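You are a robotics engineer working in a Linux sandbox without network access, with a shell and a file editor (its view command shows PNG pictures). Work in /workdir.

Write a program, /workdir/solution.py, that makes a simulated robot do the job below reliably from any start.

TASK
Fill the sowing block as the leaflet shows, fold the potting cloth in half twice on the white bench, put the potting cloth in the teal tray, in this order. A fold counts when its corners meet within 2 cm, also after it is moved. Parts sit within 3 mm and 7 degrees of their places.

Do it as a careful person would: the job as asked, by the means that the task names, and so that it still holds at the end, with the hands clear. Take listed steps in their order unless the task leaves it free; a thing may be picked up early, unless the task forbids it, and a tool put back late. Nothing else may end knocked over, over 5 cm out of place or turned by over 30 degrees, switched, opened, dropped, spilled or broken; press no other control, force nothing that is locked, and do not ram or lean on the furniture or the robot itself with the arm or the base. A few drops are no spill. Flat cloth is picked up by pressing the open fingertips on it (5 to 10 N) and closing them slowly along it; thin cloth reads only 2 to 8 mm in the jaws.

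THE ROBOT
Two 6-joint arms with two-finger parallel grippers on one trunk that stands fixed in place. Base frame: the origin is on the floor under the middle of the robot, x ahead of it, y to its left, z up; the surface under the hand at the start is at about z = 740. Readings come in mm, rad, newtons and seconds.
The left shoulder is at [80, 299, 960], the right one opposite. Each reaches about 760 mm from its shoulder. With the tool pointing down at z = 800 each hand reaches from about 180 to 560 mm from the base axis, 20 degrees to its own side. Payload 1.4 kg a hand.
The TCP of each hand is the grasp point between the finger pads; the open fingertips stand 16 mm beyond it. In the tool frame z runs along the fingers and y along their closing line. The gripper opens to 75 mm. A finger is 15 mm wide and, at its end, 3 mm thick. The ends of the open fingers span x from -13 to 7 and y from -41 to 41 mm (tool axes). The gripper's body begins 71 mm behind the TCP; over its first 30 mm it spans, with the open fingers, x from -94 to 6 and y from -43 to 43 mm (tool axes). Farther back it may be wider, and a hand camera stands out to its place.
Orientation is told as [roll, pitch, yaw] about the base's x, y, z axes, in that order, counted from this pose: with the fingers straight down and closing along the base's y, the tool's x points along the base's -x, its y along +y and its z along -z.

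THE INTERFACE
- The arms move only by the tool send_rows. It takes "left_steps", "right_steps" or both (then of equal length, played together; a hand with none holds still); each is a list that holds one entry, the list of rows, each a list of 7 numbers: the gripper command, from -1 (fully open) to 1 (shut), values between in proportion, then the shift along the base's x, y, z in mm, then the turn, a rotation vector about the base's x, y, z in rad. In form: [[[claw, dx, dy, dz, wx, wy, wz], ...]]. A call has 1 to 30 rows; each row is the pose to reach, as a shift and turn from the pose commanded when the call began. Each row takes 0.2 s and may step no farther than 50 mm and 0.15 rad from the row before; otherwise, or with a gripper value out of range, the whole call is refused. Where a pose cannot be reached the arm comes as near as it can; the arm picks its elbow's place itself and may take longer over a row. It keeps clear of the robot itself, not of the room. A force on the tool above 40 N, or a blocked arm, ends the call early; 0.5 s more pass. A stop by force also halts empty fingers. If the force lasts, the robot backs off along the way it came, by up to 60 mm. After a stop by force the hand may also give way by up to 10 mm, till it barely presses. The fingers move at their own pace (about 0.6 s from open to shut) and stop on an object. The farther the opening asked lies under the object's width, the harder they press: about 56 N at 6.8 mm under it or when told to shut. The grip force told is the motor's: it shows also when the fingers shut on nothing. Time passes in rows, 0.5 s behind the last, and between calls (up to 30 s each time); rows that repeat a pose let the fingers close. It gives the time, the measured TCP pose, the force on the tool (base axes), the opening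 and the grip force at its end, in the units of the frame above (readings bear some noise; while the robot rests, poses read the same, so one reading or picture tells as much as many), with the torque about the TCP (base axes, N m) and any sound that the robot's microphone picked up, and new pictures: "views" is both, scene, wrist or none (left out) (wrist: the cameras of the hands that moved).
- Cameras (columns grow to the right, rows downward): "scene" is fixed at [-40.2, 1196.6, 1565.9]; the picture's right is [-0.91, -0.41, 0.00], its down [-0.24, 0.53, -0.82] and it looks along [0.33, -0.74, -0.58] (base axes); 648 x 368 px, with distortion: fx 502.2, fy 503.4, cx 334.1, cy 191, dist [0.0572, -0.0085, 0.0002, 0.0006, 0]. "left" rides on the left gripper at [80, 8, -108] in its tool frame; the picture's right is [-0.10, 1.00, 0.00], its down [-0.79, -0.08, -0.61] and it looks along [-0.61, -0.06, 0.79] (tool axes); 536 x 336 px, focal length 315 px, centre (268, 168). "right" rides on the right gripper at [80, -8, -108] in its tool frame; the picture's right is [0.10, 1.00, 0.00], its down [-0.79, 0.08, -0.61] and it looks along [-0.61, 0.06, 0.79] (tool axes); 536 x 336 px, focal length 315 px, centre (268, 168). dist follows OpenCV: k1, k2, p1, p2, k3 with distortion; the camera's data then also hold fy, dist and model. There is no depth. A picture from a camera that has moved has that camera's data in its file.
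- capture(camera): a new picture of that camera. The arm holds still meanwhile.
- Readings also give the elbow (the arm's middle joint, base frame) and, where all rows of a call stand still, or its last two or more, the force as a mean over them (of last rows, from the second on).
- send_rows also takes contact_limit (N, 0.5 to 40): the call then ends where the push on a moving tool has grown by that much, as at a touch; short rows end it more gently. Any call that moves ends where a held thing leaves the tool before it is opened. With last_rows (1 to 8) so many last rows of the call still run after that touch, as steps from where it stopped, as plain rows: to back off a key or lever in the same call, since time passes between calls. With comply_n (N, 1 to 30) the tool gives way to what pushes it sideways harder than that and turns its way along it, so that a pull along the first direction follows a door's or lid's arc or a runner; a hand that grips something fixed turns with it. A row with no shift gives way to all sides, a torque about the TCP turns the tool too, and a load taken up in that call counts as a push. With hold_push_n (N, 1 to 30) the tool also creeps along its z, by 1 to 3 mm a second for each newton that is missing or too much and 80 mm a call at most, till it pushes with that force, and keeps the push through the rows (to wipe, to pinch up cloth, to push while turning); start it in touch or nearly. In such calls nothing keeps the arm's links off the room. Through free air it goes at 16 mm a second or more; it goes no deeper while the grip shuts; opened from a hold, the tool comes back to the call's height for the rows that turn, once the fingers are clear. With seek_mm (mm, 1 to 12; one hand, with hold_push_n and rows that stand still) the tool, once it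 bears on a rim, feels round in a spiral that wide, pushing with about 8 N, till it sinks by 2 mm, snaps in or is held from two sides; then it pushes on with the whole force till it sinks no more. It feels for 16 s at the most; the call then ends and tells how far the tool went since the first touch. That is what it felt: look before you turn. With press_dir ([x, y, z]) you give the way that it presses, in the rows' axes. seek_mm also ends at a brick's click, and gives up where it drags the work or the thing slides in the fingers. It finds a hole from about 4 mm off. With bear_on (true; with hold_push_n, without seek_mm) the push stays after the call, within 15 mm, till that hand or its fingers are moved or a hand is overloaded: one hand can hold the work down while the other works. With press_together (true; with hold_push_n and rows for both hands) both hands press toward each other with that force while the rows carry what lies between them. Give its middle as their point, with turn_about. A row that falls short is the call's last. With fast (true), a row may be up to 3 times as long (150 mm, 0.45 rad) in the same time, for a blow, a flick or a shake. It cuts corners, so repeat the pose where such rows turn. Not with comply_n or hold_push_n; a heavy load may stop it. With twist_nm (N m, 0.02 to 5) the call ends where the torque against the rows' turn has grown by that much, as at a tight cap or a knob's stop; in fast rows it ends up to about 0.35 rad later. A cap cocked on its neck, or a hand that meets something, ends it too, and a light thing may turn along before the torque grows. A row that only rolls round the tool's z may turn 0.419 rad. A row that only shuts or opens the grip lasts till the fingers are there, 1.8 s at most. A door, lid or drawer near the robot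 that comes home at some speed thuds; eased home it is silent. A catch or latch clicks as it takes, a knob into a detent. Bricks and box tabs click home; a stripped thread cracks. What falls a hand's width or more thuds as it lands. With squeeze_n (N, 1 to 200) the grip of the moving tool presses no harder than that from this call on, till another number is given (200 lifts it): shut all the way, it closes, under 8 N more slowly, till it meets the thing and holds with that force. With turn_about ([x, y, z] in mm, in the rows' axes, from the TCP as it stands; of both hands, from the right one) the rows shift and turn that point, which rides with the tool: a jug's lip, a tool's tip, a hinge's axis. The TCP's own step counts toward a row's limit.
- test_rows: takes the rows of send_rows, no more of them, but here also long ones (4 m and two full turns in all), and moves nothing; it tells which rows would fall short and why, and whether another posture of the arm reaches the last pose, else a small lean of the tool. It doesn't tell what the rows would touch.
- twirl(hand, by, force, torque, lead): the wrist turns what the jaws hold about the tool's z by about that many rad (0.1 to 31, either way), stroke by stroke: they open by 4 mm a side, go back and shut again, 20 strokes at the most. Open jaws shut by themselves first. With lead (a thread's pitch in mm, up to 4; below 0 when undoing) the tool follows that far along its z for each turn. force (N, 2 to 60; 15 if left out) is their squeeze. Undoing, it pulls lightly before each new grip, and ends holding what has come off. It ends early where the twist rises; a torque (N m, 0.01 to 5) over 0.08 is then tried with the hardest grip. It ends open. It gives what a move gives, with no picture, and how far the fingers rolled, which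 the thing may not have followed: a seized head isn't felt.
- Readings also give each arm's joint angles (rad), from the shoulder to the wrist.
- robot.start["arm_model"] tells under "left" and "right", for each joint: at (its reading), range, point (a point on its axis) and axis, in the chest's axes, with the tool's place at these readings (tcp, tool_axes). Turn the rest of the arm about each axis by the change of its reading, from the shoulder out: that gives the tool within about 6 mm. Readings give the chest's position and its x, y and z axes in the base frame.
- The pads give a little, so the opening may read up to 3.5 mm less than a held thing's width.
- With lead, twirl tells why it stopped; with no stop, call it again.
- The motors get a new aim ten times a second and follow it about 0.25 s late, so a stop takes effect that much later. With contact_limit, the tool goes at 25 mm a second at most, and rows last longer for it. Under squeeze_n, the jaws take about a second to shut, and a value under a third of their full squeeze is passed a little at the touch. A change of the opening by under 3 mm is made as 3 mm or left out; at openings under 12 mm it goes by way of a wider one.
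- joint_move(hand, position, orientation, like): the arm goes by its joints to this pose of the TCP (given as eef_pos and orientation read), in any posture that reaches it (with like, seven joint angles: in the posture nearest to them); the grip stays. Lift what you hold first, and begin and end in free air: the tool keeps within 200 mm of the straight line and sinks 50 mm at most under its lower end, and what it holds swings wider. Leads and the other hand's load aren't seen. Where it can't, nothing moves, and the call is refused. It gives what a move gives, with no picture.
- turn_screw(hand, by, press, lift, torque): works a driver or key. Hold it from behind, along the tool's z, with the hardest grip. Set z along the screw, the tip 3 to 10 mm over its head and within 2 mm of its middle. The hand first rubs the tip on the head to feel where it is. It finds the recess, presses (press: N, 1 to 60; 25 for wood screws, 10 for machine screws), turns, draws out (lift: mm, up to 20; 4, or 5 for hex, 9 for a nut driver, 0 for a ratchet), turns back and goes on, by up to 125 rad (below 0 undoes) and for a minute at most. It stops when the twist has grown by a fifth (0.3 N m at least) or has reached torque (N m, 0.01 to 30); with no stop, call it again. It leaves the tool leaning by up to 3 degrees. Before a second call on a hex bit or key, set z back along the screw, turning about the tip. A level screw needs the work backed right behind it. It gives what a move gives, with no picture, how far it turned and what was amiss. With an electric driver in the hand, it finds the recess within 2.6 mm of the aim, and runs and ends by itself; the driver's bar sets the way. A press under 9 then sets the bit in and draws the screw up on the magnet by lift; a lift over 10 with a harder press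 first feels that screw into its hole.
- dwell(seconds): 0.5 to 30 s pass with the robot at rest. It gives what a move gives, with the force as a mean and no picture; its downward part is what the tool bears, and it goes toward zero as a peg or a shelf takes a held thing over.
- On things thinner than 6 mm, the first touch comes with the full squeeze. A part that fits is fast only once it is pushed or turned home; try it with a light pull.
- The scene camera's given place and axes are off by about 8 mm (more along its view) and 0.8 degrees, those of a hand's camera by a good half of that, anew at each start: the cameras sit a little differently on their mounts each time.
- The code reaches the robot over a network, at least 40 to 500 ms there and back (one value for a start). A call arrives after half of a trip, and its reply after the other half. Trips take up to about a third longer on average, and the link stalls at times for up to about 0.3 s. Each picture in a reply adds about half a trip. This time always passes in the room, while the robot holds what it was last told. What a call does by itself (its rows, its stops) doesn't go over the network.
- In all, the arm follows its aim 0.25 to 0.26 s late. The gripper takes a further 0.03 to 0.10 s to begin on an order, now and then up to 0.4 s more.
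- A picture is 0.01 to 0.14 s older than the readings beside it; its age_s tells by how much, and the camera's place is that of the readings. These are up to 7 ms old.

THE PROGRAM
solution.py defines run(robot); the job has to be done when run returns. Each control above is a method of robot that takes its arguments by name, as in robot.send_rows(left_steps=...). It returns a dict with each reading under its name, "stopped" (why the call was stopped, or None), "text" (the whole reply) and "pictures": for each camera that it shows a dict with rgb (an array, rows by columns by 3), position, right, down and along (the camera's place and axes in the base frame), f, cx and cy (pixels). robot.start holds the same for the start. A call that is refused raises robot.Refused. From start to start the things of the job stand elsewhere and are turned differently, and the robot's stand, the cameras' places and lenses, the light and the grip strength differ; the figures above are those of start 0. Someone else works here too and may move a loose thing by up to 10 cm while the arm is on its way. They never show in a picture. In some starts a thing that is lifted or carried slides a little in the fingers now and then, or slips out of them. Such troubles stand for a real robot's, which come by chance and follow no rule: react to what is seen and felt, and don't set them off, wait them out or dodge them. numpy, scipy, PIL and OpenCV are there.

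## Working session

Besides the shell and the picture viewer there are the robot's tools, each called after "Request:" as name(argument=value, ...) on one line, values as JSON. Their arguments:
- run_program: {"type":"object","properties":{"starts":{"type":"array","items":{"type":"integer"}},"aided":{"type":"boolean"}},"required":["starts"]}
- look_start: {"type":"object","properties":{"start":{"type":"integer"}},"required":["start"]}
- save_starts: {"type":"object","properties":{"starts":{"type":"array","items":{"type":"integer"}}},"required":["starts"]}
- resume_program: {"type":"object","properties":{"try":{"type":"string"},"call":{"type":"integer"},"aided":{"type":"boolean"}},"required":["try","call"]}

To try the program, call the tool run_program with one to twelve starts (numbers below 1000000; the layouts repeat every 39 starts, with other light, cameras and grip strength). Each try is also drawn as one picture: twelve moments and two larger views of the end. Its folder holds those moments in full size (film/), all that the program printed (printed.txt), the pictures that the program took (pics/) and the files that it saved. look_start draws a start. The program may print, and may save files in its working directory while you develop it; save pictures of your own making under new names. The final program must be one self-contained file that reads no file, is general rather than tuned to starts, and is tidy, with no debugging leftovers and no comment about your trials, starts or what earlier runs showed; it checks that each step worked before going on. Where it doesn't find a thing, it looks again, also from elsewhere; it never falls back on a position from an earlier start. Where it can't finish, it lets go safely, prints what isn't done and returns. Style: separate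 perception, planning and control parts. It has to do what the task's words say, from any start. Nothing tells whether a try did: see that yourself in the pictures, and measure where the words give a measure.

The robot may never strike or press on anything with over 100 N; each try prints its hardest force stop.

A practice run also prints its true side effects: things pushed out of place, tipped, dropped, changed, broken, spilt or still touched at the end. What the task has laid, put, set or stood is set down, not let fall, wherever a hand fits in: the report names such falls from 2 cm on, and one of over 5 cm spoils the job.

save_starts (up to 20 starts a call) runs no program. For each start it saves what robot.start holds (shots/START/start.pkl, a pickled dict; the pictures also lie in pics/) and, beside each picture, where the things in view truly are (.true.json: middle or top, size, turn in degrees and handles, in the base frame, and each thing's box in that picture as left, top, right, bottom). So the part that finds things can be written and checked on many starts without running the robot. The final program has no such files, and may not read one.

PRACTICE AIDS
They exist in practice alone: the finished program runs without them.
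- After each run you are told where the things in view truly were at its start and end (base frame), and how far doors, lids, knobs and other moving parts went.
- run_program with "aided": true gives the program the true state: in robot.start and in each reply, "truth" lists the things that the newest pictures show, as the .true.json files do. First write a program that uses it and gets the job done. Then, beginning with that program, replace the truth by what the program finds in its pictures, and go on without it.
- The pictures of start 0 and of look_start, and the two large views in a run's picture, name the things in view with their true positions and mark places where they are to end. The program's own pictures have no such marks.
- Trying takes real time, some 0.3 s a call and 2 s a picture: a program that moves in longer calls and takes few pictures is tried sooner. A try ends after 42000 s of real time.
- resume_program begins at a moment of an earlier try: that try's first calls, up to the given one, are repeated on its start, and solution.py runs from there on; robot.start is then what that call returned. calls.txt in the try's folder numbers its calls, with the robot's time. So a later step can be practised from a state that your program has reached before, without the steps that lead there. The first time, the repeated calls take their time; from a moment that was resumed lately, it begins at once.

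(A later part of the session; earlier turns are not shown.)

```bash
cd /workdir && cat dev/build.sh dev/devhead.py && cat dev/cx.py dev/cy.py dev/cz.py dev/x6.py
```

```text
#!/bin/bash
# build.sh [experiment.py] : dev build with recorder;  build.sh final : tidy build
cd /workdir
if [ "$1" = final ]; then cat src/*.py | grep -v '# DEV$' > solution.py; else
cat src/*.py dev/devhead.py > dev/lib.py
if [ -n "$1" ]; then (cd dev; cat lib.py cals.py "$@") > solution.py; else cat dev/lib.py dev/devrun.py > solution.py; fi; fi
python3 -m py_compile solution.py
import pickle, time, traceback
_TXT=open('log.txt','w'); _CLOCK=[0,0]; LIMIT=[1300]
def say(*a): print(f'[{_CLOCK[0]} {_CLOCK[1]:.0f}s]',*a,file=_TXT,flush=True)
np.set_printoptions(precision=2,suppress=True,linewidth=200)
class Recorder:
    def __init__(s,robot):
        s.robot=robot; s.start=robot.start; s.Refused=robot.Refused; s.f=open('log.pkl','wb'); pickle.dump(('start',{},robot.start),s.f); s.T={}; s.note(robot.start)
    def note(s,r):
        for t in r.get('truth',[]): s.T.setdefault(t['name'],{}).update(t)
    def __getattr__(s,n):
        def call(**k):
            r=getattr(s.robot,n)(**k); pickle.dump((n,k,r),s.f); s.f.flush(); _CLOCK[0]+=1; _CLOCK[1]=r.get('time_s',_CLOCK[1]); s.note(r); s.last=r
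            if _CLOCK[1]>LIMIT[0]: LIMIT[0]=1e9; raise TimeoutError('dev limit')
            if r.get('stopped') or (n=='send_rows' and 'out of reach' in r['text']): say('STOP',r['stopped'] or [l[:5]+l[l.find('(row'):] for l in r['text'].split(chr(10)) if 'out of reach' in l])
            return r
        return call
def mark(view,tag,outline=None,pose=None,usable=None,pts=()):
    im=(view.edges**2-8).clip(0,255)
    if usable is not None: im[usable<.5]=im[usable<.5]*[1,.75,1]+[20,0,20]
    im=im.clip(0,255).astype(np.uint8)
    if outline is not None: pts=apply(pose,outline(apply(np.linalg.inv(pose),view.camera[:3,3]))[0])
    for u in (view.project(np.array(pts))+.5 if len(pts) else ()):
        if 0<=u[0]<im.shape[1] and 0<=u[1]<im.shape[0]: im[int(u[1]),int(u[0])]=(0,255,255)
    cv2.imwrite(f'm{_CLOCK[0]:04d}_{tag}.jpg',np.ascontiguousarray(im[::-1,::-1,::-1]),[1,92])
SHOT=lambda tag:None
# cloth experiment helpers (truth based)
TILTS=np.arange(-24,49,4)*DEG
TIPS=grid_of([-5.2,5.9],[-4,4],[16])
def tip_pose(tip,axes):
    low=(TIPS-[0,0,16])@np.swapaxes(axes,-1,-2)
    return pose_of(tip-axes[...,2]*16-low[...,2].min(-1)[...,None]*UP,axes)
def cost_of(arm,poses,gap=20):
    q=arm.rig.joints_for(poses)
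    return 100*~reachable(arm.kinematics,q)+2*soft(q[...,2],.75,.36)+20*soft(body_clearance(arm.kinematics,q,gap),12,0)+soft(q[...,3],1.62,1.72)
def tilted(arm,tips,base,axis,liked=0.0,first=None,gap=20):
    tips=np.array(tips,float); poses=tip_pose(tips[:,None],rot(TILTS[:,None]*axis)@base)
    cost=np.abs(TILTS-np.reshape(liked,(-1,1)))+cost_of(arm,poses,gap)
    ch=np.abs(TILTS[:,None]-TILTS); ch=.5*ch+30*(ch>9*DEG)
    tot=cost[0]+(0 if first is None else 30*(np.abs(TILTS-first)>9*DEG)); back=[]
    for c in cost[1:]:
        m=tot[None]+ch; back.append(m.argmin(1)); tot=m.min(1)+c
    k=[tot.argmin()]
    for b in back[::-1]: k.append(b[k[-1]])
    k=k[::-1]; tot.min()>25 and say('   tilts',arm.side,(TILTS[k]/DEG).round().astype(int).tolist(),'cost',round(tot.min(),1))
    if tot.min()>100: raise Failure('unreachable')
    return poses[np.arange(len(tips)),k],TILTS[k[-1]]
STIFF=np.array([80,80,80,12,12,12.])
def bearing(arm,q,force):
    h=lambda q:apply(arm.kinematics.forward(q),[0,0,16])[...,2]
    return -force*(h(q[...,None,:]+np.eye(6)*1e-4)-h(q)[...,None])/1e-4/1000/STIFF
def tip_of(arm): return apply(arm.pose,[0,0,16])
def dense(pts,step):
    pts=np.array(pts,float); return np.concatenate([np.linspace(a,b,int(np.linalg.norm(b[...,:3]-a[...,:3],axis=-1).max()/step)+2)[1:] for a,b in zip(pts,pts[1:])])
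class X:
    def __init__(s,robot): s.robot,s.W=begin(robot); s.B=s.W.body; s.L,s.R=s.B.arms; s.base={}; s.angles=(); s.roll=0; s.shut=0; s.opts={}; s.tip={}; s.tilt={}
    def shot(s,tag,*arms,quiet=False):
        s.B.read(s.robot.dwell(seconds=.5)); s.robot.capture(camera='scene'); n=_CLOCK[0]
        for a in arms: s.robot.capture(camera=a.side)
        t=s.robot.T['potting cloth']; C=np.roll(t['own_corners'],s.roll,0); s.top=t['top_z']-740
        quiet or say('SHOT',tag,n,' '.join('%d,%d,%d'%tuple(c-[0,0,740]) for c in C),'top',int(s.top),'g',s.L.gap,s.R.gap); return C
    def go(s,way,axis,step=15,**k):
        """way: arm -> [(tip, liked tilt)]"""
        arms=list(way); pts=dense(np.stack([[np.r_[s.tip[a],s.tilt[a]],*[np.r_[p,t*DEG] for p,t in way[a]]] for a in arms],1),step); P={}
        for i,a in enumerate(arms): P[a],s.tilt[a]=tilted(a,pts[:,i,:3],s.base[a],axis,pts[:,i,3],s.tilt[a]); s.tip[a]=pts[-1,i,:3]
        return s.B.follow_all(P,45,**k)
    def above(s,spots,yaws,gap,h=110,liked=0):
        P={}; gap=gap if isinstance(gap,dict) else {a:gap for a in spots}
        for a,p in spots.items():
            p=np.r_[p[:2],741]; axes=tool_pose(np.zeros(3),yaws[a],TILTS)[:,:3,:3]; poses=tip_pose((p+np.linspace(h,0,5)[:,None]*UP)[:,None],axes)
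            c=cost_of(a,poses,gap[a]).max(0)+np.abs(TILTS-liked*DEG); k=c.argmin(); P[a]=poses[:,k]; s.base[a]=axes[k]; s.tip[a]=p; s.tilt[a]=0
            if abs(TILTS[k]/DEG-liked)>3: say('  lean',a.side,round(TILTS[k]/DEG),round(c[k],1))
            if c[k]>50: raise Failure('unreachable')
        s.B.play({a:high_way(a.kinematics,a.wanted,a.rig.joints_for(P[a][0])) for a in P},gap)
        s.B.follow_all({a:[*P[a][1:-1],shifted(P[a][-1],10*UP)] for a in P},18,rest=1)
        for a in P: s.B.settle(a,shifted(P[a][-1],10*UP),[0,0,16],1.0,4)
        return {a:P[a][-1] for a in P}
    def press(s,P,force):
        s.B.follow_all({a:[P[a]] for a in P},6,touching=True); s.q={a:a.wanted for a in P}
        s.B.play({a:s.q[a]+np.linspace(0,1,int(force/3)+2)[1:,None]*bearing(a,s.q[a],force) for a in P},rest=2,touching=True)
    def level(s,P,force,angles=(-4,-2,0,2,4,0)):
        def lean(a,t): c=apply(P[a],[0,0,16]); return pose_of(c,rot(t*unit(np.cross(P[a][:3,1],UP))))@pose_of(-c)@P[a]
        def go(T):
            s.q={a:a.rig.joints_for(lean(a,T[a])) for a in P}; s.B.play({a:np.linspace(a.wanted,s.q[a]+bearing(a,s.q[a],force),4)[1:] for a in P},rest=2,touching=True)
        rec={a:[] for a in P}
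        for t in angles:
            go({a:t*DEG for a in P})
            for a in P: rec[a].append((np.arcsin(a.pose[2,1]),tip_of(a)[2]-apply(P[a],[0,0,16])[2]))
        eps={}
        for a in P:
            r=np.array(rec[a]); lo,hi=r[r[:,0].argmin()],r[r[:,0].argmax()]; eps[a]=(lo[0]+hi[0])/2-(hi[1]-lo[1])/(a.gap+2.4)
            say('  V',a.side[0],' '.join('%.1f:%.1f'%(t/DEG,h) for t,h in r)*(len(r)>2),'eps',round(eps[a]/DEG,1))
        go(eps); P.update({a:lean(a,eps[a]) for a in P})
    def ease(s,P,force): s.B.play({a:s.q[a]+np.linspace(1,0,int(force/4)+2)[1:,None]*bearing(a,s.q[a],force) for a in P},touching=True)
    def pinch(s,P,force=12,lift=10,rate=7,check=True):
        s.press(P,force); s.angles and s.level(P,force,s.angles); f=[a.force.round().tolist() for a in P]; z=[(tip_of(a)-apply(P[a],[0,0,16])).round().tolist() for a in P]; lv=[round(np.arcsin(a.pose[2,1])/DEG,1) for a in P]
        for _ in range(4):
            n=max(1,int((min(a.opening for a in P)-s.shut)/rate))
            if s.B.play({a:np.tile(s.q[a]+bearing(a,s.q[a],force),(n,1)) for a in P},{a:s.shut for a in P},rest=3,touching=True,**s.opts): break
            s.B.play({a:np.linspace(a.wanted,s.q[a]+bearing(a,s.q[a],force),5)[1:] for a in P},{a:a.gap for a in P},rest=1,touching=True); say('  again at',[a.gap for a in P])
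        g=[a.gap for a in P]; z2=[(tip_of(a)-apply(P[a],[0,0,16])).round().tolist() for a in P]
        if lift:
            s.ease(P,force); s.B.follow_all({a:[shifted(P[a],lift*UP)] for a in P},8,touching=True,rest=1)
            for a in P: s.tip[a]=s.tip[a]+lift*UP
        say('  pinch f',str([z,z2]).replace('.0','').replace(' ',''),'lv',*lv,'gap',*g)
        if check and not all(a.gap>.7 for a in P): s.shot('missed',*P); raise Failure('missed')
    def release(s,arms,gap=25,back=35):
        s.B.play({a:a.wanted[None] for a in arms},{a:gap for a in arms},rest=1,touching=True)
        s.B.follow_all({a:[a.goal@pose_of([0,0,-back]),shifted(a.goal@pose_of([0,0,-back]),80*UP)] for a in arms},12)
    def overview(s,tag,c):
        q=s.W.lookouts[s.R].covering(np.r_[c[:2],741]+level_shifts(120,30),0.,1)[0]
        s.W.park(s.L); s.B.travel(s.R,q,0.); return s.shot(tag,s.R)
def spread(C): return np.linalg.norm(C[:,None]-C,axis=2).max().round()
def flat(C): return C*[1,1,0]+741*UP
def spin(x,c,turn,to,press=6,gap=75,arm=None,along=0.0):
    a=arm or x.R; x.W.park(x.L if a is x.R else x.R); yaw=along
    P=x.above({a:c},{a:yaw},gap)[a]; D={a:P}; x.press(D,press); P=D[a]; f=a.force
    way=np.array([pose_of(c+(to-c)*s,about(2,turn*s))@pose_of(-c)@P for s in np.linspace(0,1,int(max(abs(turn)/.08,np.linalg.norm(to-c)/8))+2)[1:]]); q=a.rig.joints_for(way)
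    x.B.play({a:q+bearing(a,q,press)},rest=1,touching=True); cost_of(a,way,gap).max()>5 and say('  spin cost',cost_of(a,way,gap).max().round(1))
    x.q={a:q[-1]}; x.ease([a],press); x.B.follow(a,[shifted(a.goal,110*UP)],15); return x.shot('spun',a)
def pairs(C): return np.linalg.norm(C[[0,1]]-C[[3,2]],axis=1).round()
def lift_fold(x,tag,c,ex,half,gaps,length,tau,to,theta=0,endtilt=36,force=12,skim=50,slope=37,tail=20,zend=8,stretch=0,seq=0,rate=7):
    L,R=x.L,x.R; sg={L:1,R:-1}; ey=np.cross(UP,ex); gap=dict(zip((L,R),gaps))
    P=x.above({a:c+sg[a]*ey*half for a in sg},{a:heading(-sg[a]*ey) for a in sg},gap,liked=tau)
    if seq: x.pinch({R:P[R]},force,lift=seq,rate=rate); x.shot('first'+tag,L); x.pinch({L:P[L]},force,rate=rate)
    else: x.pinch(P,force,rate=rate)
    C=x.shot('pinched'+tag,L,R); say('   legs',[round((C[i]-c)@ex) for i in range(4)])
    ell=length-max(gaps)/2; half+=stretch; dz={a:(max(gaps)-gap[a])/2 for a in sg}; high=ell+45
    x.go({a:[(c+sg[a]*ey*half+(high+dz[a])*UP,0)] for a in sg},-ey)
    end=np.r_[to,741]; turn=theta*DEG-heading(ex); fx=about(2,turn)@ex; fy=np.cross(UP,fx); top=c+high*UP; run=tail+(ell-25-22)/np.tan(slope*DEG)
    x.B.follow_all({a:[pose_of(top,about(2,turn*s))@pose_of(-top)@a.goal for s in np.linspace(0,1,7)[1:]] for a in sg},12)
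    for a in sg: x.base[a]=about(2,turn)@x.base[a]; x.tip[a]=top+sg[a]*fy*half+dz[a]*UP
    at=lambda pts:{a:[(end+fx*(px-dz[a]*(pz<40))+sg[a]*fy*half+(pz+dz[a]*(pz>40))*UP,t) for px,pz,t in pts] for a in sg}
    x.go(at([(run+skim+30,high,0)]),-fy); x.shot('hang'+tag,R)
    x.go(at([(run+skim+30,ell+10,0),(run+skim,ell-20,4),(run,ell-25,12),(tail,22,endtilt),(0,zend,endtilt)]),-fy); C=x.shot('laid'+tag,L,R); x.frame=(end,fx,fy); return C
def frame_of(C): C=flat(C); ey=unit(C[0]+C[3]-C[1]-C[2]); return C.mean(0),np.cross(ey,UP),ey
def tray_frame(x):
    t=x.robot.T['teal tray']; d=about(2,(t['yaw']+np.arange(4)*90)*DEG)[...,0]; k=(d@unit(np.array([.15,-1,0]))).argmax()
    return np.r_[t['top'][:2],741],d[k],t['size'][k%2]/2
def transfer(x,g,d,high=65,gap=62,force=10,lam=28):
    """g: where the inner finger goes; d: toward the fold edge"""
    R=x.R; mid,td,half=tray_frame(x); P=x.above({R:g+d*gap/2},{R:heading(d)+90*DEG},gap); x.press(P,force); n=int(gap/7)
    q=R.rig.joints_for(shifted(P[R],-d*np.linspace(0,gap/2,n+1)[1:,None]))
    x.B.play({R:q+bearing(R,q,force)},{R:0},rest=3,touching=True) or x.B.play({R:R.wanted[None]},{R:0},rest=2,touching=True)
    x.q={R:q[-1]}; x.ease(P,force); C=x.shot('gripped',R); say('RESULT gripped',spread(C),R.gap); x.tip[R]=g; ax=np.cross(UP,d)
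    x.go({R:[(g+d*15+high*UP,lam)]},ax); x.shot('lifted',R)
    x.go({R:[(mid-td*(half-30)+high*UP,lam)]},ax); x.shot('rim',R)
    x.go({R:[(mid+td*25+high*UP,lam)]},ax); x.shot('over',R)
    x.go({R:[(mid+td*(half-42)+30*UP,lam),(mid+td*(half-38)+12*UP,lam)]},ax); C=x.shot('in',R); say('RESULT in',spread(C))
    x.release([R],30); C=x.overview('tray',mid); say('RESULT3',spread(C),'corner at',((C.mean(0)-mid)@td).round(),half)
def leaned(axes,d,lam): return rot(np.asarray(lam)[...,None]*np.cross(UP,d))@axes
def on_inner(g,d,axes,gap,thick):
    """tool poses with the inner finger's tip on g, thick above the bench"""
    sg=np.sign((axes[...,1]*d).sum(-1)); tip=axes[...,2]*16-axes[...,1]*(sg*(np.asarray(gap)/2))[...,None]
    low=np.minimum(axes[...,2,0]*-5.2,axes[...,2,0]*5.9)
    return pose_of(np.r_[g[:2],740+thick]-tip-low[...,None]*UP,axes)
def straddle(x,a,g,d,gap,force=10,thick=3,yaw=None,liked=0,probe=True,rate=5,maxlean=15):
    yaw=heading(d)-90*DEG*np.sign(d[1]) if yaw is None else yaw
    lam=lambda w:np.minimum(np.arcsin(np.minimum(thick/(np.asarray(w)+2.4),1)),maxlean*DEG)
    axes=tool_pose(np.zeros(3),yaw,TILTS)[:,:3,:3]; P=on_inner(g,d,leaned(axes,d,lam(gap)),gap,thick); high=shifted(P,110*UP)
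    c=np.maximum(cost_of(a,P,gap),cost_of(a,high,gap))+np.abs(TILTS-liked*DEG); k=c.argmin(); base=axes[k]; P=P[k]
    if c[k]>50: raise Failure('unreachable')
    x.B.travel(a,a.rig.joints_for(high[k]),gap); x.B.follow(a,[shifted(P,10*UP)],18,rest=1); x.B.settle(a,shifted(P,10*UP),[0,0,16],1.0,4)
    D={a:P}; x.press(D,force)
    if probe:
        c0=apply(P,[0,0,16]); rec=[]
        for t in (-4,-2,0,2,4,0):
            q=a.rig.joints_for(pose_of(c0,rot(t*DEG*np.cross(UP,d)))@pose_of(-c0)@P); x.B.play({a:np.linspace(a.wanted,q+bearing(a,q,force),4)[1:]},rest=2,touching=True)
            rec.append('%.1f:%.1f'%(np.arcsin(-a.pose[2,1]*np.sign(a.pose[:3,1]@d))/DEG,tip_of(a)[2]-740))
        say('  V',a.side[0],*rec)
    n=int(gap/rate); w=np.linspace(gap,0,n+1)[1:]; Q=on_inner(g,d,leaned(base,d,lam(w)),w,thick); q=a.rig.joints_for(Q); way=q+bearing(a,q,force)
    for _ in range(4):
        if x.B.play({a:way},{a:0},rest=3,touching=True): break
        left=max(1,int(a.gap/rate)); say('  again at',a.gap); x.B.play({a:np.linspace(a.wanted,way[-left],4)[1:]},{a:a.gap},touching=True); way=way[-left:]
    x.q={a:q[-1]}; x.ease(D,force); say('  straddle',a.side[0],'tilt',round(TILTS[k]/DEG),'gap',a.gap,(tip_of(a)-g).round()); x.base[a]=base; x.tilt[a]=0; x.tip[a]=np.r_[g[:2],741]
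def relean(x,leans,ds,up):
    P={}
    for a,l in leans.items(): x.tip[a]=np.r_[x.tip[a][:2],741+up[a]]; P[a]=[tip_pose(x.tip[a],leaned(x.base[a],ds[a],l*DEG))]
    x.B.follow_all(P,8,rest=1)
def edge_fold(x,tag,e,ex,length,to,inset=(25,40),gaps=(38,56),width=175,first='R',thick=3,force=10,endtilt=20,skim=50,slope=37,tail=20,zend=12,lean=14,stretch=0,maxlean=15):
    """e: middle of the open edge, which is on the left"""
    L,R=x.L,x.R; ey=np.cross(UP,ex); d={L:ey,R:-ey}; g={L:e-ey*inset[0],R:e-ey*(width-inset[1])}; gap=dict(zip((L,R),gaps)); A,Bq=(R,L) if first=='R' else (L,R)
    x.W.park(Bq); straddle(x,A,g[A],d[A],gap[A],force,thick,maxlean=maxlean); relean(x,{A:30},d,{A:10}); x.shot('first'+tag,A,quiet=True)
    straddle(x,Bq,g[Bq],d[Bq],gap[Bq],force,thick,maxlean=maxlean); relean(x,{A:lean,Bq:lean},d,{A:20,Bq:20}); x.shot('pinched'+tag,L,R)
    for a in d: x.base[a]=leaned(x.base[a],d[a],lean*DEG)
    c=(g[L]+g[R])/2; half=np.linalg.norm(g[L]-g[R])/2+stretch; sg={L:1,R:-1}; ell=length-10; high=ell+40
    x.go({a:[(c+d[a]*half+high*UP,0)] for a in sg},-ey)
    end=np.r_[to,741]; turn=-heading(ex); fx=about(2,turn)@ex; fy=np.cross(UP,fx); top=c+high*UP; run=tail+(ell-25-22)/np.tan(slope*DEG)
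    x.B.follow_all({a:[pose_of(top,about(2,turn*s))@pose_of(-top)@a.goal for s in np.linspace(0,1,7)[1:]] for a in sg},12)
    for a in sg: x.base[a]=about(2,turn)@x.base[a]; x.tip[a]=top+sg[a]*fy*half
    at=lambda pts:{a:[(end+fx*px+sg[a]*fy*half+pz*UP,t) for px,pz,t in pts] for a in sg}
    x.go(at([(run+skim+30,high,0)]),-fy); x.shot('hang'+tag,L,R)
    x.go(at([(run+skim+30,ell+10,0),(run+skim,ell-20,4),(run,ell-25,8),(tail,24,endtilt),(0,zend,endtilt)]),-fy); C=x.shot('laid'+tag,L,R); x.frame=(end,fx,fy); return C

FARM={16:(309.1,319.4),55:(306.4,332.4),94:(301.1,256.2),133:(279.7,277.1),172:(293.9,264.8),211:(303.7,253.7),250:(324.6,272.0)}
def number(x): return next((k for k,v in FARM.items() if np.abs(np.array(x.robot.start['left_eef_pos'][:2])-v).max()<1.5),x.W.number)
def edge_at(x,arm,p,d,z=742,span=60):
    """distance from p along d to the cloth's edge"""
    x.W.park(x.L if arm is x.R else x.R); p=np.r_[p[:2],z]
    q=x.W.lookouts[arm].covering(p+level_shifts(40,10),75.,1)[0]; x.B.travel(arm,q,75.); v=x.B.look(arm); t=np.arange(-span,span,.5)
    px=v.project(p+t[:,None,None]*d+np.arange(-15,16,5)[:,None]*np.cross(UP,d)); m=soft(sample(v.red,px),.05,.38).mean(1); mark(v,'edge',pts=[p+d*(m.sum()*.5-span)])
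    return m.sum()*.5-span
def roll_tube(x,p,d,delta,z=7):
    a=x.R; P=x.above({a:p},{a:heading(-d)},75)[a]; P=shifted(P,(z-1)*UP); x.B.follow(a,[P],4,rest=1); x.B.follow(a,[shifted(P,d*delta)],3,rest=2); say('  rolled',(tip_of(a)-p).round())
    x.B.follow(a,[shifted(a.goal,110*UP)],15); return x.shot('rolled',a)
def squeeze_in(x,c,ex,apart,by,force=15):
    ey=np.cross(UP,ex); sg={x.L:1,x.R:-1}
    P=x.above({a:c+sg[a]*ey*apart for a in sg},{a:heading(-sg[a]*ey) for a in sg},75,liked=24); x.press(P,force)
    q={a:a.rig.joints_for(shifted(P[a],-sg[a]*ey*np.linspace(0,by,6)[1:,None])) for a in P}; x.B.play({a:q[a]+bearing(a,q[a],force) for a in P},rest=1,touching=True)
    x.q={a:q[a][-1] for a in P}; x.ease(P,force); x.B.follow_all({a:[shifted(a.goal,110*UP)] for a in P},15); return x.shot('arched',x.R)
def fold(x,tag,g,gaps,length,tau,to,way=-1,endtilt=36,force=12,skim=50,slope=37,tail=20,zend=8,rate=7,stretch=0):
    """g: grip points of left and right"""
    L,R=x.L,x.R; sg={L:1,R:-1}; c=(g[0]+g[1])/2; half=np.linalg.norm(g[0]-g[1])/2; ey=unit(g[0]-g[1]); ex=np.cross(ey,UP); gap=dict(zip((L,R),gaps))
    P=x.above({a:c+sg[a]*ey*half for a in sg},{a:heading(-sg[a]*ey) for a in sg},gap,liked=tau); x.shot('above'+tag,L,R,quiet=False); x.pinch(P,force,rate=rate); x.shot('pinched'+tag,L,R)
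    ell=length-24; high=ell+45; half+=stretch
    x.go({a:[(c+sg[a]*ey*half+high*UP,0)] for a in sg},-ey)
    end=np.r_[to,741]; turn=-heading(ex); fx=about(2,turn)@ex; fy=np.cross(UP,fx); top=c+high*UP; run=tail+(ell-25-22)/np.tan(slope*DEG)
    x.B.follow_all({a:[pose_of(top,about(2,turn*s))@pose_of(-top)@a.goal for s in np.linspace(0,1,7)[1:]] for a in sg},12)
    for a in sg: x.base[a]=about(2,turn)@x.base[a]; x.tip[a]=top+sg[a]*fy*half
    at=lambda pts:{a:[(end-way*fx*px+sg[a]*fy*half+pz*UP,-way*t) for px,pz,t in pts] for a in sg}
    x.go(at([(run+skim+10,high,0)]),-fy); x.shot('hang'+tag,R)
    x.go(at([(run+skim+10,ell+10,0),(run+skim,ell-20,4),(run,ell-25,12),(tail,22,endtilt),(0,zend,endtilt)]),-fy); say('  end tilts',[round(x.tilt[a]/DEG) for a in sg]); return x.shot('laid'+tag,L,R)
def lay_way(arm,frames,liked,spot,axes,gap=5):
    """frames: n x (x,y,z,heading)"""
    F=pose_of(frames[:,:3],about(2,frames[:,3])); poses=tip_pose(apply(F,spot)[:,None],F[:,None,:3,:3]@about(1,-TILTS)@axes)
    cost=np.abs(TILTS-liked[:,None])+cost_of(arm,poses,gap); ch=np.abs(TILTS[:,None]-TILTS); ch=.5*ch+30*(ch>9*DEG); tot=cost[0]+30*(np.abs(TILTS)>5*DEG); back=[]
    for c in cost[1:]: m=tot[None]+ch; back.append(m.argmin(1)); tot=m.min(1)+c
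    k=[tot.argmin()]
    for b in back[::-1]: k.append(b[k[-1]])
    k=k[::-1]
    if tot.min()>100: say('   tilts',arm.side,(TILTS[k]/DEG).round().astype(int).tolist(),np.flatnonzero(cost[np.arange(len(k)),k]>50),len(k)); raise Failure('unreachable')
    return poses[np.arange(len(k)),k],TILTS[k]
def fold3(x,tag,spots,yaws,own,gaps,length,trail,to,head,endtilt=36,force=12,skim=50,slope=37,tail=20,zend=8,rate=7,stretch=0):
    L,R=x.L,x.R; P={}; c=(spots[L]+spots[R])/2; ey=unit(spots[L]-spots[R]); ex=np.cross(ey,UP); ex*=np.sign(ex@trail); F0=pose_of(c,about(2,heading(ex)))
    for a,p in spots.items():
        axes=tool_pose(np.zeros(3),yaws[a],TILTS)[:,:3,:3]; poses=tip_pose((p+np.linspace(110,0,5)[:,None]*UP)[:,None],axes)
        cc=cost_of(a,poses,gaps[a]).max(0)+np.abs(TILTS-own[a]*DEG); k=cc.argmin(); P[a]=poses[:,k]; x.base[a]=axes[k]; x.tip[a]=p; say('  own',a.side[0],round(TILTS[k]/DEG),round(cc[k],1))
    ell=length-24; high=ell+45; run=tail+(ell-47)/np.tan(slope*DEG); h0=heading(ex); h1=h0+wrap(head*DEG-h0); d=about(2,h1)[:,0]; end=np.r_[to,741]
    st=[np.r_[c+10*UP,h0,0],np.r_[c+high*UP,h0,0]]+[np.r_[end+d*px+pz*UP,h1,t*DEG] for px,pz,t in [(run+skim+10,high,0),(run+skim+10,ell+10,0),(run+skim,ell-20,4),(run,ell-25,12),(tail,22,endtilt),(0,zend,endtilt)]]
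    segs=[np.linspace(a,b,int(max(np.linalg.norm(b[:3]-a[:3])/15,abs(b[3]-a[3])/.08))+2)[1:] for a,b in zip(st,st[1:])]; fr=np.concatenate(segs); cut=len(segs[0])+len(segs[1]); W={}
    for a in spots: W[a],t=lay_way(a,fr[:,:4],fr[:,4],apply(np.linalg.inv(F0),spots[a])*(1+stretch/60),F0[:3,:3].T@x.base[a]); say('  tilt',a.side[0],round(t[cut]/DEG),round(t[-1]/DEG))
    x.B.play({a:high_way(a.kinematics,a.wanted,a.rig.joints_for(P[a][0])) for a in P},gaps)
    x.B.follow_all({a:[*P[a][1:-1],shifted(P[a][-1],10*UP)] for a in P},18,rest=1)
    for a in P: x.B.settle(a,shifted(P[a][-1],10*UP),[0,0,16],1.0,4)
    x.shot('above'+tag,L,R); x.pinch({a:P[a][-1] for a in P},force,rate=rate); x.shot('pinched'+tag,L,R)
    x.B.follow_all({a:W[a][:cut] for a in W},45); x.shot('hang'+tag,L,R); x.B.follow_all({a:W[a][cut:] for a in W},45); return x.shot('laid'+tag,L,R)
def rel(tag,C,head):
    D=(C-C.mean(0))@about(2,head); say('RESULT',tag,spread(C),' '.join('%d,%d'%tuple(np.round(p[:2])) for p in D))
def setup(robot):
    global SHOT
    x=X(robot); W=x.W; T=x.robot.T; x.n=''; F=Folding(W); W.park(x.L)
    SHOT=lambda tag:x.shot(tag+x.n,x.L,x.R)
    c=flat(np.array(T['potting cloth']['own_corners'])).mean(0); edge=T['white bench']['top'][0]-345
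    area=grid_of(np.arange(200,720,30),np.arange(-600,200,30),[BENCH])
    for q in shortest_tour(x.R.joints,W.lookouts[x.R].covering(area,0.,5)): W.look_from(x.R,q)
    t=T.get('teal tray',dict(top=[c[0],c[1]-330],yaw=-90)); F.site=Site(edge,W.block,pose_of([*t['top'][:2],BENCH],about(2,t['yaw']*DEG)))
    for p in PARTS:
        if p.name in T and T[p.name]['centre'][1]<260: F.site.boxes[p.name]=(pose_of([*T[p.name]['centre'][:2],BENCH]),np.array([16,16,80]))
    return x,F
fmt=lambda v:' '.join('%d'%round(a) for a in np.r_[v[:2],v[2:]/DEG])
def look_around(x,pts,n=3):
    x.W.park(x.L)
    for q in shortest_tour(x.R.joints,x.W.lookouts[x.R].covering(pts,0.,n)): x.W.look_from(x.R,q)
def drag_near(x,F):
    c,ex,ey=frame_of(x.shot('start')); goal=max(490,F.site.edge+180)
    if c[0]>goal+12: p=c-ex*135; c,ex,ey=frame_of(spin(x,p,0,p+[goal-c[0],0,0]))
    return c,ex,ey
V={16:dict(),55:dict(lo=-4),94:dict(lo=-8,shift=2),6:dict(lo=-4,shift=-2),12:dict(),13:dict(lo=-4)}
def run(robot):
    x,F=setup(robot); v=dict(V[number(x)]); say(v); L,R=x.L,x.R
    try:
        c,ex,ey=drag_near(x,F); lo=v.pop('lo',0); x.n='1'
        cloth=frame_at(c-ey*4+ex*lo/2,heading(ex)-lo/260); f,s=first_fold(F.site,F.rigs,cloth); say('plan',round(s,1),fmt(f.values)); F.carry_out(f,12); C=x.shot('fold1',R)
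        c,ex,ey=frame_of(C); say('RESULT1',np.round([(C[0]-C[3])@ex,(C[0]-C[3])@ey,(C[1]-C[2])@ex,(C[1]-C[2])@ey]),round(heading(ex)/DEG))
        ey=unit(flat(C)[3]-flat(C)[2]); ex=np.cross(ey,UP); strip=frame_at(c+ex*84,heading(-ex)); look_around(x,apply(strip,border_of([-110,-185],[110,185])))
        e=edge_at(x,R,c,-ex); t=165+edge_at(x,R,c+ex*165,ex,750); say('  open edge',e,'tube',t); x.n='2'
        g,s=second_fold(F.site,F.rigs,frame_at(c+ex*84,heading(ex)+np.pi),np.array([c+ex*(t-26)+ey*v.pop('shift',0),c-ex*(e-10)])); say('plan',round(s,1),fmt(g.values)); F.carry_out(g,15)
        C=x.shot('fold2',R); rel('2',C,g.values[2]); look_around(x,C.mean(0)*[1,1,0]+[-75,0,741]+border_of([-110,-110],[110,110]))
    except Exception: say('FAILED',traceback.format_exc()[-300:]); x.shot('end',x.R)
```

```bash
cd /workdir && cat dev/t45.py dev/t38.py dev/t44.py dev/fake.py dev/lg.sh dev/x4.py; ls dev | tr '\n' ' '; ls; ls tries 2>/dev/null | tail -5
```

```text
"""t45.py RUN_startN:TAG ... : top-down mosaics of the right camera's pictures after SHOT TAG"""
from t38 import *; import re,sys
ims=[]
for arg in sys.argv[1:]:
    run,tag=arg.split(':'); log=open(f'/workdir/runs/{run}/log.txt').read(); sh=list(re.finditer(r'SHOT (\S+) (\d+) (.*) top',log)); k=[m.group(1) for m in sh].index(tag)
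    a=int(sh[k].group(2)); b=int(sh[k+1].group(2)) if k+1<len(sh) else 10**9; C=np.array([eval(t) for t in sh[k].group(3).split()],float)+[0,0,740]
    c=C.mean(0)+([0,80,0] if tag=='fold1' else [-75,0,0] if tag=='fold2' else 0); h=200 if tag!='fold2' else 125; s=h/200; g=grid_of(np.arange(h,-h,-s),np.arange(h,-h,-s)); P=np.c_[c[:2]+g,np.full(len(g),743)].reshape(400,400,3); num=0; den=1e-9
    for i,sd,v in views(run,b,('right',)):
        if i>a+2:
            px=v.project(P); r=v.camera[:3,3]-P; w=(sample(v.free,px)>.99)*(300/np.linalg.norm(r,axis=2))**8*unit(r)[...,2]**20; num=num+w[...,None]*sample(v.edges**2-8,px); den=den+w
    im=(num/den[...,None]*1.15).clip(0,255).astype(np.uint8)
    for n,p in enumerate(C): u=(int((c[1]+h-p[1])/s),int((c[0]+h-p[0])/s)); cv2.circle(im,u,2,(0,0,255),-1); cv2.putText(im,str(n),u,0,.4,(0,0,160))
    ims.append(label(im,arg.replace('_start','/')))
save('a.png',grid(ims,3))
from common import *
from lib import *
import glob,os
def views(run,upto=10**9,sides=('left','right')):
    L=calls(run); st=L[0][2]; c=pickle.load(open(f'/workdir/runs/{run}/cal.pkl','rb')); rigs={}
    for s in sides: rigs[s]=Rig(st,s); rigs[s].errors,rigs[s].mount=c['rigs'][s]
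    last=st
    for i,(name,k,r) in enumerate(L[:upto]):
        if 'left_eef_pos' in r: last=r
        for s in sides:
            if name in('start','capture') and s in r['pictures']: yield i,s,View(r['pictures'][s],rigs[s],rigs[s].kinematics.inverse(read_pose(last,s)),last[s+'_finger_gap'])
if __name__=='__main__':
  ims=[]
  for run in ['022_start12','022_start13','022_start16','033_start11','035_start55','035_start94']:
    if not os.path.exists(f'/workdir/runs/{run}/cal.pkl'): continue
    C=np.array(truth(int(run.split('start')[1]))['potting cloth']['own_corners']); c=C.mean(0); ey=unit(C[0]+C[3]-C[1]-C[2])*[1,1,0]; ex=np.cross(ey,UP)
    g=grid_of(np.arange(200,-200,-1),np.arange(200,-200,-1)); P=(c+g[:,:1]*ex+g[:,1:]*ey).reshape(400,400,3); num=0; den=1e-3
    for i,s,v in views(run,48):
        px=v.project(P); w=(sample(v.free,px)>.99)*(300/np.linalg.norm(P-v.camera[:3,3],axis=2))**4; num=num+w*soft(sample(v.red,px),.05,.38); den=den+w
    m=num/den; ims.append(label(np.dstack([m*255,m*255,np.where(den<.01,128,m*255)]).astype(np.uint8),run))
    f=lambda a:np.round(a[:60].sum(0)+140-171.5).astype(int)[50:351:30]; h=lambda a:np.round(a[:60].sum(0)+140-162).astype(int)[50:351:30]
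    print(run,'far',f(m),'near',f(m[::-1]),'\n  left',h(m.T),'right',h(m.T[::-1]))
  print(np.round([(C-c)@ex,(C-c)@ey])); save('a.png',grid([cv2.resize(i,None,fx=.65,fy=.65) for i in ims],6))
from common import *; from lib import *; import time,sys
LAY=pickle.load(open('layouts.pkl','rb'))
def site_of(l):
    c=l['C'].mean(0); t=l['tray'] or [c[0],c[1]-320,-90]
    return Site(l['edge'],pose_of([*l['block'][:2],Block.TOP],about(2,l['block'][2]*DEG)),pose_of([*t[:2],BENCH],about(2,t[2]*DEG)))
f=lambda v:' '.join('%d'%round(a) for a in np.r_[v[:2],v[2:]/DEG])
if __name__=='__main__':
  for s in map(int,sys.argv[1:]) if sys.argv[1:] else range(39):
    l=LAY[s]; st=load(s); rigs=[Rig(st,a) for a in ('left','right')]; C=l['C']; c=C.mean(0); c[0]=min(c[0],max(490,l['edge']+180)); t=time.time()
    cloth=frame_at(c,heading(C[0]+C[3]-C[1]-C[2])-90*DEG); site=site_of(l); F,s1=first_fold(site,rigs,cloth)
    strip=frame_at(F.values,F.values[2])@pose_of([72,0,0]); G,s2=second_fold(site,rigs,strip,apply(strip,[[-58,0,0],[72,0,0]]))
    print(s,l['edge'],'%.1f'%s1,f(F.values),'| %.1f'%s2,f(G.values[[0,1,2,3,4,11,12]]),'%.0fs'%(time.time()-t))
"""dry run of solution.py with a perfect robot and an ideal cloth"""
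import sys,os,numpy as np,pickle; sys.path.insert(0,'/workdir'); from common import *
os.makedirs('/tmp/fk',exist_ok=True); os.chdir('/tmp/fk')
import solution as S
class Fake:
    Refused=ValueError
    def __init__(s,n):
        s.start=dict(load(n)); s.T=truth(n); s.start['truth']=list(s.T.values()); s.t=0
        s.P={a:S.read_pose(s.start,a) for a in ('left','right')}; s.g={a:75. for a in s.P}; s.k={a:S.Kinematics(s.start,a) for a in s.P}; s.wr=999
    def reply(s):
        r=dict(stopped=None,text='',time_s=s.t,truth=list(s.T.values()),pictures={})
        for a,P in s.P.items(): r.update({a+'_eef_pos':P[:3,3].tolist(),a+'_orientation':Rot.from_matrix(P[:3,:3]@S.about(1,-np.pi)).as_euler('xyz').tolist(),a+'_finger_gap':max(s.g[a],2.),a+'_contact_force':[0,0,0]})
        return r
    def send_rows(s,**k):
        ways={}
        for a in s.P:
            if a+'_steps' in k:
                rows=np.array(k[a+'_steps'][0]); d=np.diff(np.r_[np.zeros((1,6)),rows[:,1:]],axis=0); R=Rot.from_rotvec(np.r_[np.zeros((1,3)),rows[:,4:]])
                assert np.linalg.norm(d[:,:3],axis=1).max()<=50.01 and (R[1:]*R[:-1].inv()).magnitude().max()<=.1501,('step',a,np.linalg.norm(d[:,:3],axis=1).max(),(R[1:]*R[:-1].inv()).magnitude().max())
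                ways[a]=S.nudged(s.P[a],rows[:,1:]); s.P[a]=ways[a][-1]; s.g[a]=(1-rows[-1,0])*37.5; n=len(rows)
        d=S.room_between(*[S.arm_balls(s.k[a],s.k[a].inverse(ways.get(a,s.P[a][None]))) for a in s.P]); s.wr=min(s.wr,d.min()); d.min()<10 and print("CLOSE",S._CLOCK[0],d.argmin(),n,round(d.min()),end=" |")
        s.t+=n*.2+.5; return s.reply()
    def dwell(s,seconds): s.t+=seconds; return s.reply()
    def test_rows(s,**k): return dict(text='fine')
    def capture(s,camera): return dict(pictures={camera:s.start['pictures'][camera]})
def corners(x): return np.array(x.robot.T['potting cloth']['own_corners'])
def put(x,C): x.robot.robot.T['potting cloth']['own_corners']=C.tolist(); x.robot.T['potting cloth']['own_corners']=C.tolist(); return C
if __name__=='__main__':
    co,sp=S.Folding.carry_out,S.spin; hold={}
    def carry_out(self,f,force):
        x=hold['x']; C=corners(x); co(self,f,force); D=S.apply(np.linalg.inv(f.ridge),C); D[:,0]=abs(D[:,0])-12; put(x,S.apply(S.frame_at(f.values,f.values[2]),D))
    def spin(x,c,turn,to,**k): C=corners(x); sp(x,c,turn,to,**k); return put(x,(C-c)@S.about(2,turn).T+to)
    S.Folding.carry_out,S.spin,S.edge_at=carry_out,spin,lambda *a:3.
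    S.say=lambda *a: None if str(a[0]).strip().startswith(('settle','SHOT','pinch')) else print(*a,end=' |')
    for n in S.V:
        S.number=lambda x:(hold.update(x=x),n)[1]; S._CLOCK[:]=0,0; S.run(Fake(n if n<39 else 16)); print()
#!/bin/bash
# lg.sh RUN [pattern] : compact logs
for d in /workdir/runs/$1_start*; do echo "== ${d##*_start}"; grep -v settle $d/log.txt | grep -E "${2:-.}" | cut -c1-${3:-170} | sed 's/^\[[0-9]* [0-9]*s\] *//; s/SHOT //; s/; the commanded.*//'; done
def run(robot):
    robot=Recorder(robot); t=time.time()
    W=Workplace(robot); views=W.survey()
    pickle.dump(dict(block=W.block,rigs={a.side:(a.rig.errors,a.rig.mount) for a in W.body.arms}),open('cal.pkl','wb'))
    try: W.look_for_parts(views); Filling(W).run(); say('DONE',time.time()-t)
    except Exception: say('FAILED',traceback.format_exc())
    W.park(W.left)
_kin_part.py armarm.pkl build.sh calib.pkl cals.py clothlib.py common.py cx.py cy.py cz.py devhead.py e1.py e2.py e3.py e4.py e5.py e6.py e7.py errmodel.py explib.py explib2.py fake.py finger.pkl fitblock.py fitfinger.py fitprof.py kin.py layouts.pkl lg.sh lib.py log.txt mkcal.py off.py pic.py shots.py show.py sights.pkl t1.py t10.py t11.py t12.py t13.py t14.py t15.py t16.py t17.py t18.py t19.py t2.py t20.py t21.py t22.py t23.py t24.py t25.py t26.py t27.py t28.py t29.py t3.py t30.py t31.py t32.py t33.py t34.py t35.py t36.py t37.py t38.py t4.py t40.py t41.py t42.py t43.py t44.py t45.py t46.py t5.py t6.py t7.py t8.py t9.py tags.py tr.sh tt.py x1.py x2.py x3.py x4.py x5.py x6.py x7.py x8.py NOTES.md
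__pycache__
dev
pics
runs
shots
solution.py
src
start0
view
```

```bash
cd /workdir; cat dev/common.py; head -c 1500 dev/cals.py; echo; tail -n 12 dev/cals.py | cut -c1-260
```

```text
import pickle, json, numpy as np, cv2
def load(s):
    return pickle.load(open(f'/workdir/shots/{s}/start.pkl','rb'))
def truth(s):
    T={}
    for c in ('scene','left','right'):
        for t in json.load(open(f'/workdir/shots/{s}/pics/000_{c}.true.json'))['things']:
            T.setdefault(t['name'],t)
    return T
def save(name,rgb):
    cv2.imwrite('/workdir/view/'+name, cv2.cvtColor(np.ascontiguousarray(rgb),cv2.COLOR_RGB2BGR))
def grid(ims,n):
    h=max(i.shape[0] for i in ims); w=max(i.shape[1] for i in ims)
    out=np.zeros((h*((len(ims)+n-1)//n),w*n,3),np.uint8)
    for k,i in enumerate(ims):
        out[(k//n)*h:(k//n)*h+i.shape[0],(k%n)*w:(k%n)*w+i.shape[1]]=i
    return out
def label(im,t):
    im=np.ascontiguousarray(im).copy()
    cv2.putText(im,str(t),(4,16),cv2.FONT_HERSHEY_SIMPLEX,0.55,(255,255,0),2)
    return im
from scipy.spatial.transform import Rotation as Rot
def up(i,k): return cv2.resize(np.ascontiguousarray(i),None,fx=k,fy=k,interpolation=cv2.INTER_CUBIC)
def rlog(d): return pickle.load(open(f'/workdir/runs/{d}/log.pkl','rb'))
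def calls(d):
    f=open(f'/workdir/runs/{d}/log.pkl','rb'); out=[]
    while True:
        try: out.append(pickle.load(f))
        except Exception: return out
def scatter(x,y,c=None,xl=None,yl=None,title='',size=260,step=None):
    x,y=np.asarray(x,float),np.asarray(y,float); xl=xl or (x.min(),x.max()); yl=yl or (y.min(),y.max()); im=np.full((size,size,3),255,np.uint8)
    f=lambda a,b:(int((a-xl[0])/(xl[1]-xl[0])*size),int(size-(b-yl[0])/(yl[1]-yl[0])*size))
    if step:
        for a in np.arange(np.ceil(xl[0]/step)*step,xl[1],step): cv2.line(im,f(a,yl[0]),f(a,yl[1]),(225,)*3 if a else (120,)*3)
        for a in np.arange(np.ceil(yl[0]/step)*step,yl[1],step): cv2.line(im,f(xl[0],a),f(xl[1],a),(225,)*3 if a else (120,)*3)
    c=np.zeros(len(x)) if c is None else (np.asarray(c,float)-np.min(c))/(np.ptp(c)+1e-9)
    for a,b,k in zip(x,y,c): cv2.circle(im,f(a,b),2,(int(255*k),0,int(255*(1-k))),-1)
    cv2.rectangle(im,(0,0),(size-1,size-1),(0,0,0)); cv2.putText(im,title,(4,14),0,.45,(0,0,0)); return im
CALS={(324, 226, 964, 268, -51, 964): (12, [[0.2941, 0.9558, 0.0, 675.7391], [-0.9558, 0.2941, 0.0, 299.5935], [0.0, 0.0, 1.0, 768.0], [0.0, 0.0, 0.0, 1.0]], {'left': ([6.390179, -1.257031, 3.69523, 0.000664, -0.010443, 0.006995, 0.005134, 0.001948, 0.000793, 0.016761, 0.026577, 0.066066, 0.005307, 0.005525, 0.01818, 0.00995, 1.297115, -0.001486, -1.714168, -0.000826, -0.000631, 0.000413], [[-0.100874, -0.79101, -0.60343, 79.998306], [0.994897, -0.081607, -0.059339, 10.73806], [-0.002307, -0.606336, 0.795205, -107.270848], [0.0, 0.0, 0.0, 1.0]]), 'right': ([-9.723709, -2.517952, 3.724467, -0.004273, -0.012386, 0.001435, -0.002586, -0.001478, -0.000192, -0.047604, -0.013421, 0.009982, 0.003753, 0.004755, 0.013386, 0.01076, 0.781803, -0.121751, -1.446161, 0.001433, 0.003297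, 0.000231], [[0.098474, -0.789515, -0.60578, 75.60992], [0.995139, 0.077694, 0.060508, -9.554457], [-0.000706, -0.608794, 0.793328, -105.933472], [0.0, 0.0, 0.0, 1.0]])}), (280, 277, 1017, 267, -55, 963): (30, [[0.0687, 0.9976, 0.0, 550.8088], [-0.9976, 0.0687, 0.0, 237.822], [0.0, 0.0, 1.0, 768.0], [0.0, 0.0, 0.0, 1.0]], {'left': ([10.676304, -0.976031, 1.632841, 0.005967, -0.012078, 0.003907, 0.002374, -0.002298, 0.000778, 0.038027, 0.005572, 0.015944, 0.006595, 0.006564, 0.018717, 0.007462, 0.584932, -0.01252, -1.724722, -0.000353, -0.002237, 0.000127], [[-0.096298, -0.783471, -0.613922, 76.581705], [0.995331, -0.071734, -0.06458, 6.288756], [0.006557, -0.617274, 0.786721, -101.713048], [0.0, 0.0, 0.0, 1.
CALS={(324, 226, 964, 268, -51, 964): (12, [[0.2941, 0.9558, 0.0, 675.7391], [-0.9558, 0.2941, 0.0, 299.5935], [0.0, 0.0, 1.0, 768.0], [0.0, 0.0, 0.0, 1.0]], {'left': ([6.390179, -1.257031, 3.69523, 0.000664, -0.010443, 0.006995, 0.005134, 0.001948, 0.000793, 
def begin(robot):
    robot=Recorder(robot); W=Workplace(robot); st=robot.start; here=np.array(st['left_eef_pos']+st['right_eef_pos'])
    c=[v for k,v in CALS.items() if np.abs(here-k).max()<2]
    if c:
        W.number,B,rigs=c[0]; W.block=np.array(B)
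        for a in W.body.arms:
            a.rig.errors,m=map(np.array,rigs[a.side]); a.rig.mount=pose_of(m[:3,3],rot(rotvec(m[:3,:3])))
        W.views=[]
    else: W.views=W.survey(); W.number=None
    pickle.dump(dict(block=W.block,rigs={a.side:(a.rig.errors,a.rig.mount) for a in W.body.arms}),open('cal.pkl','wb'))
    return robot,W
```

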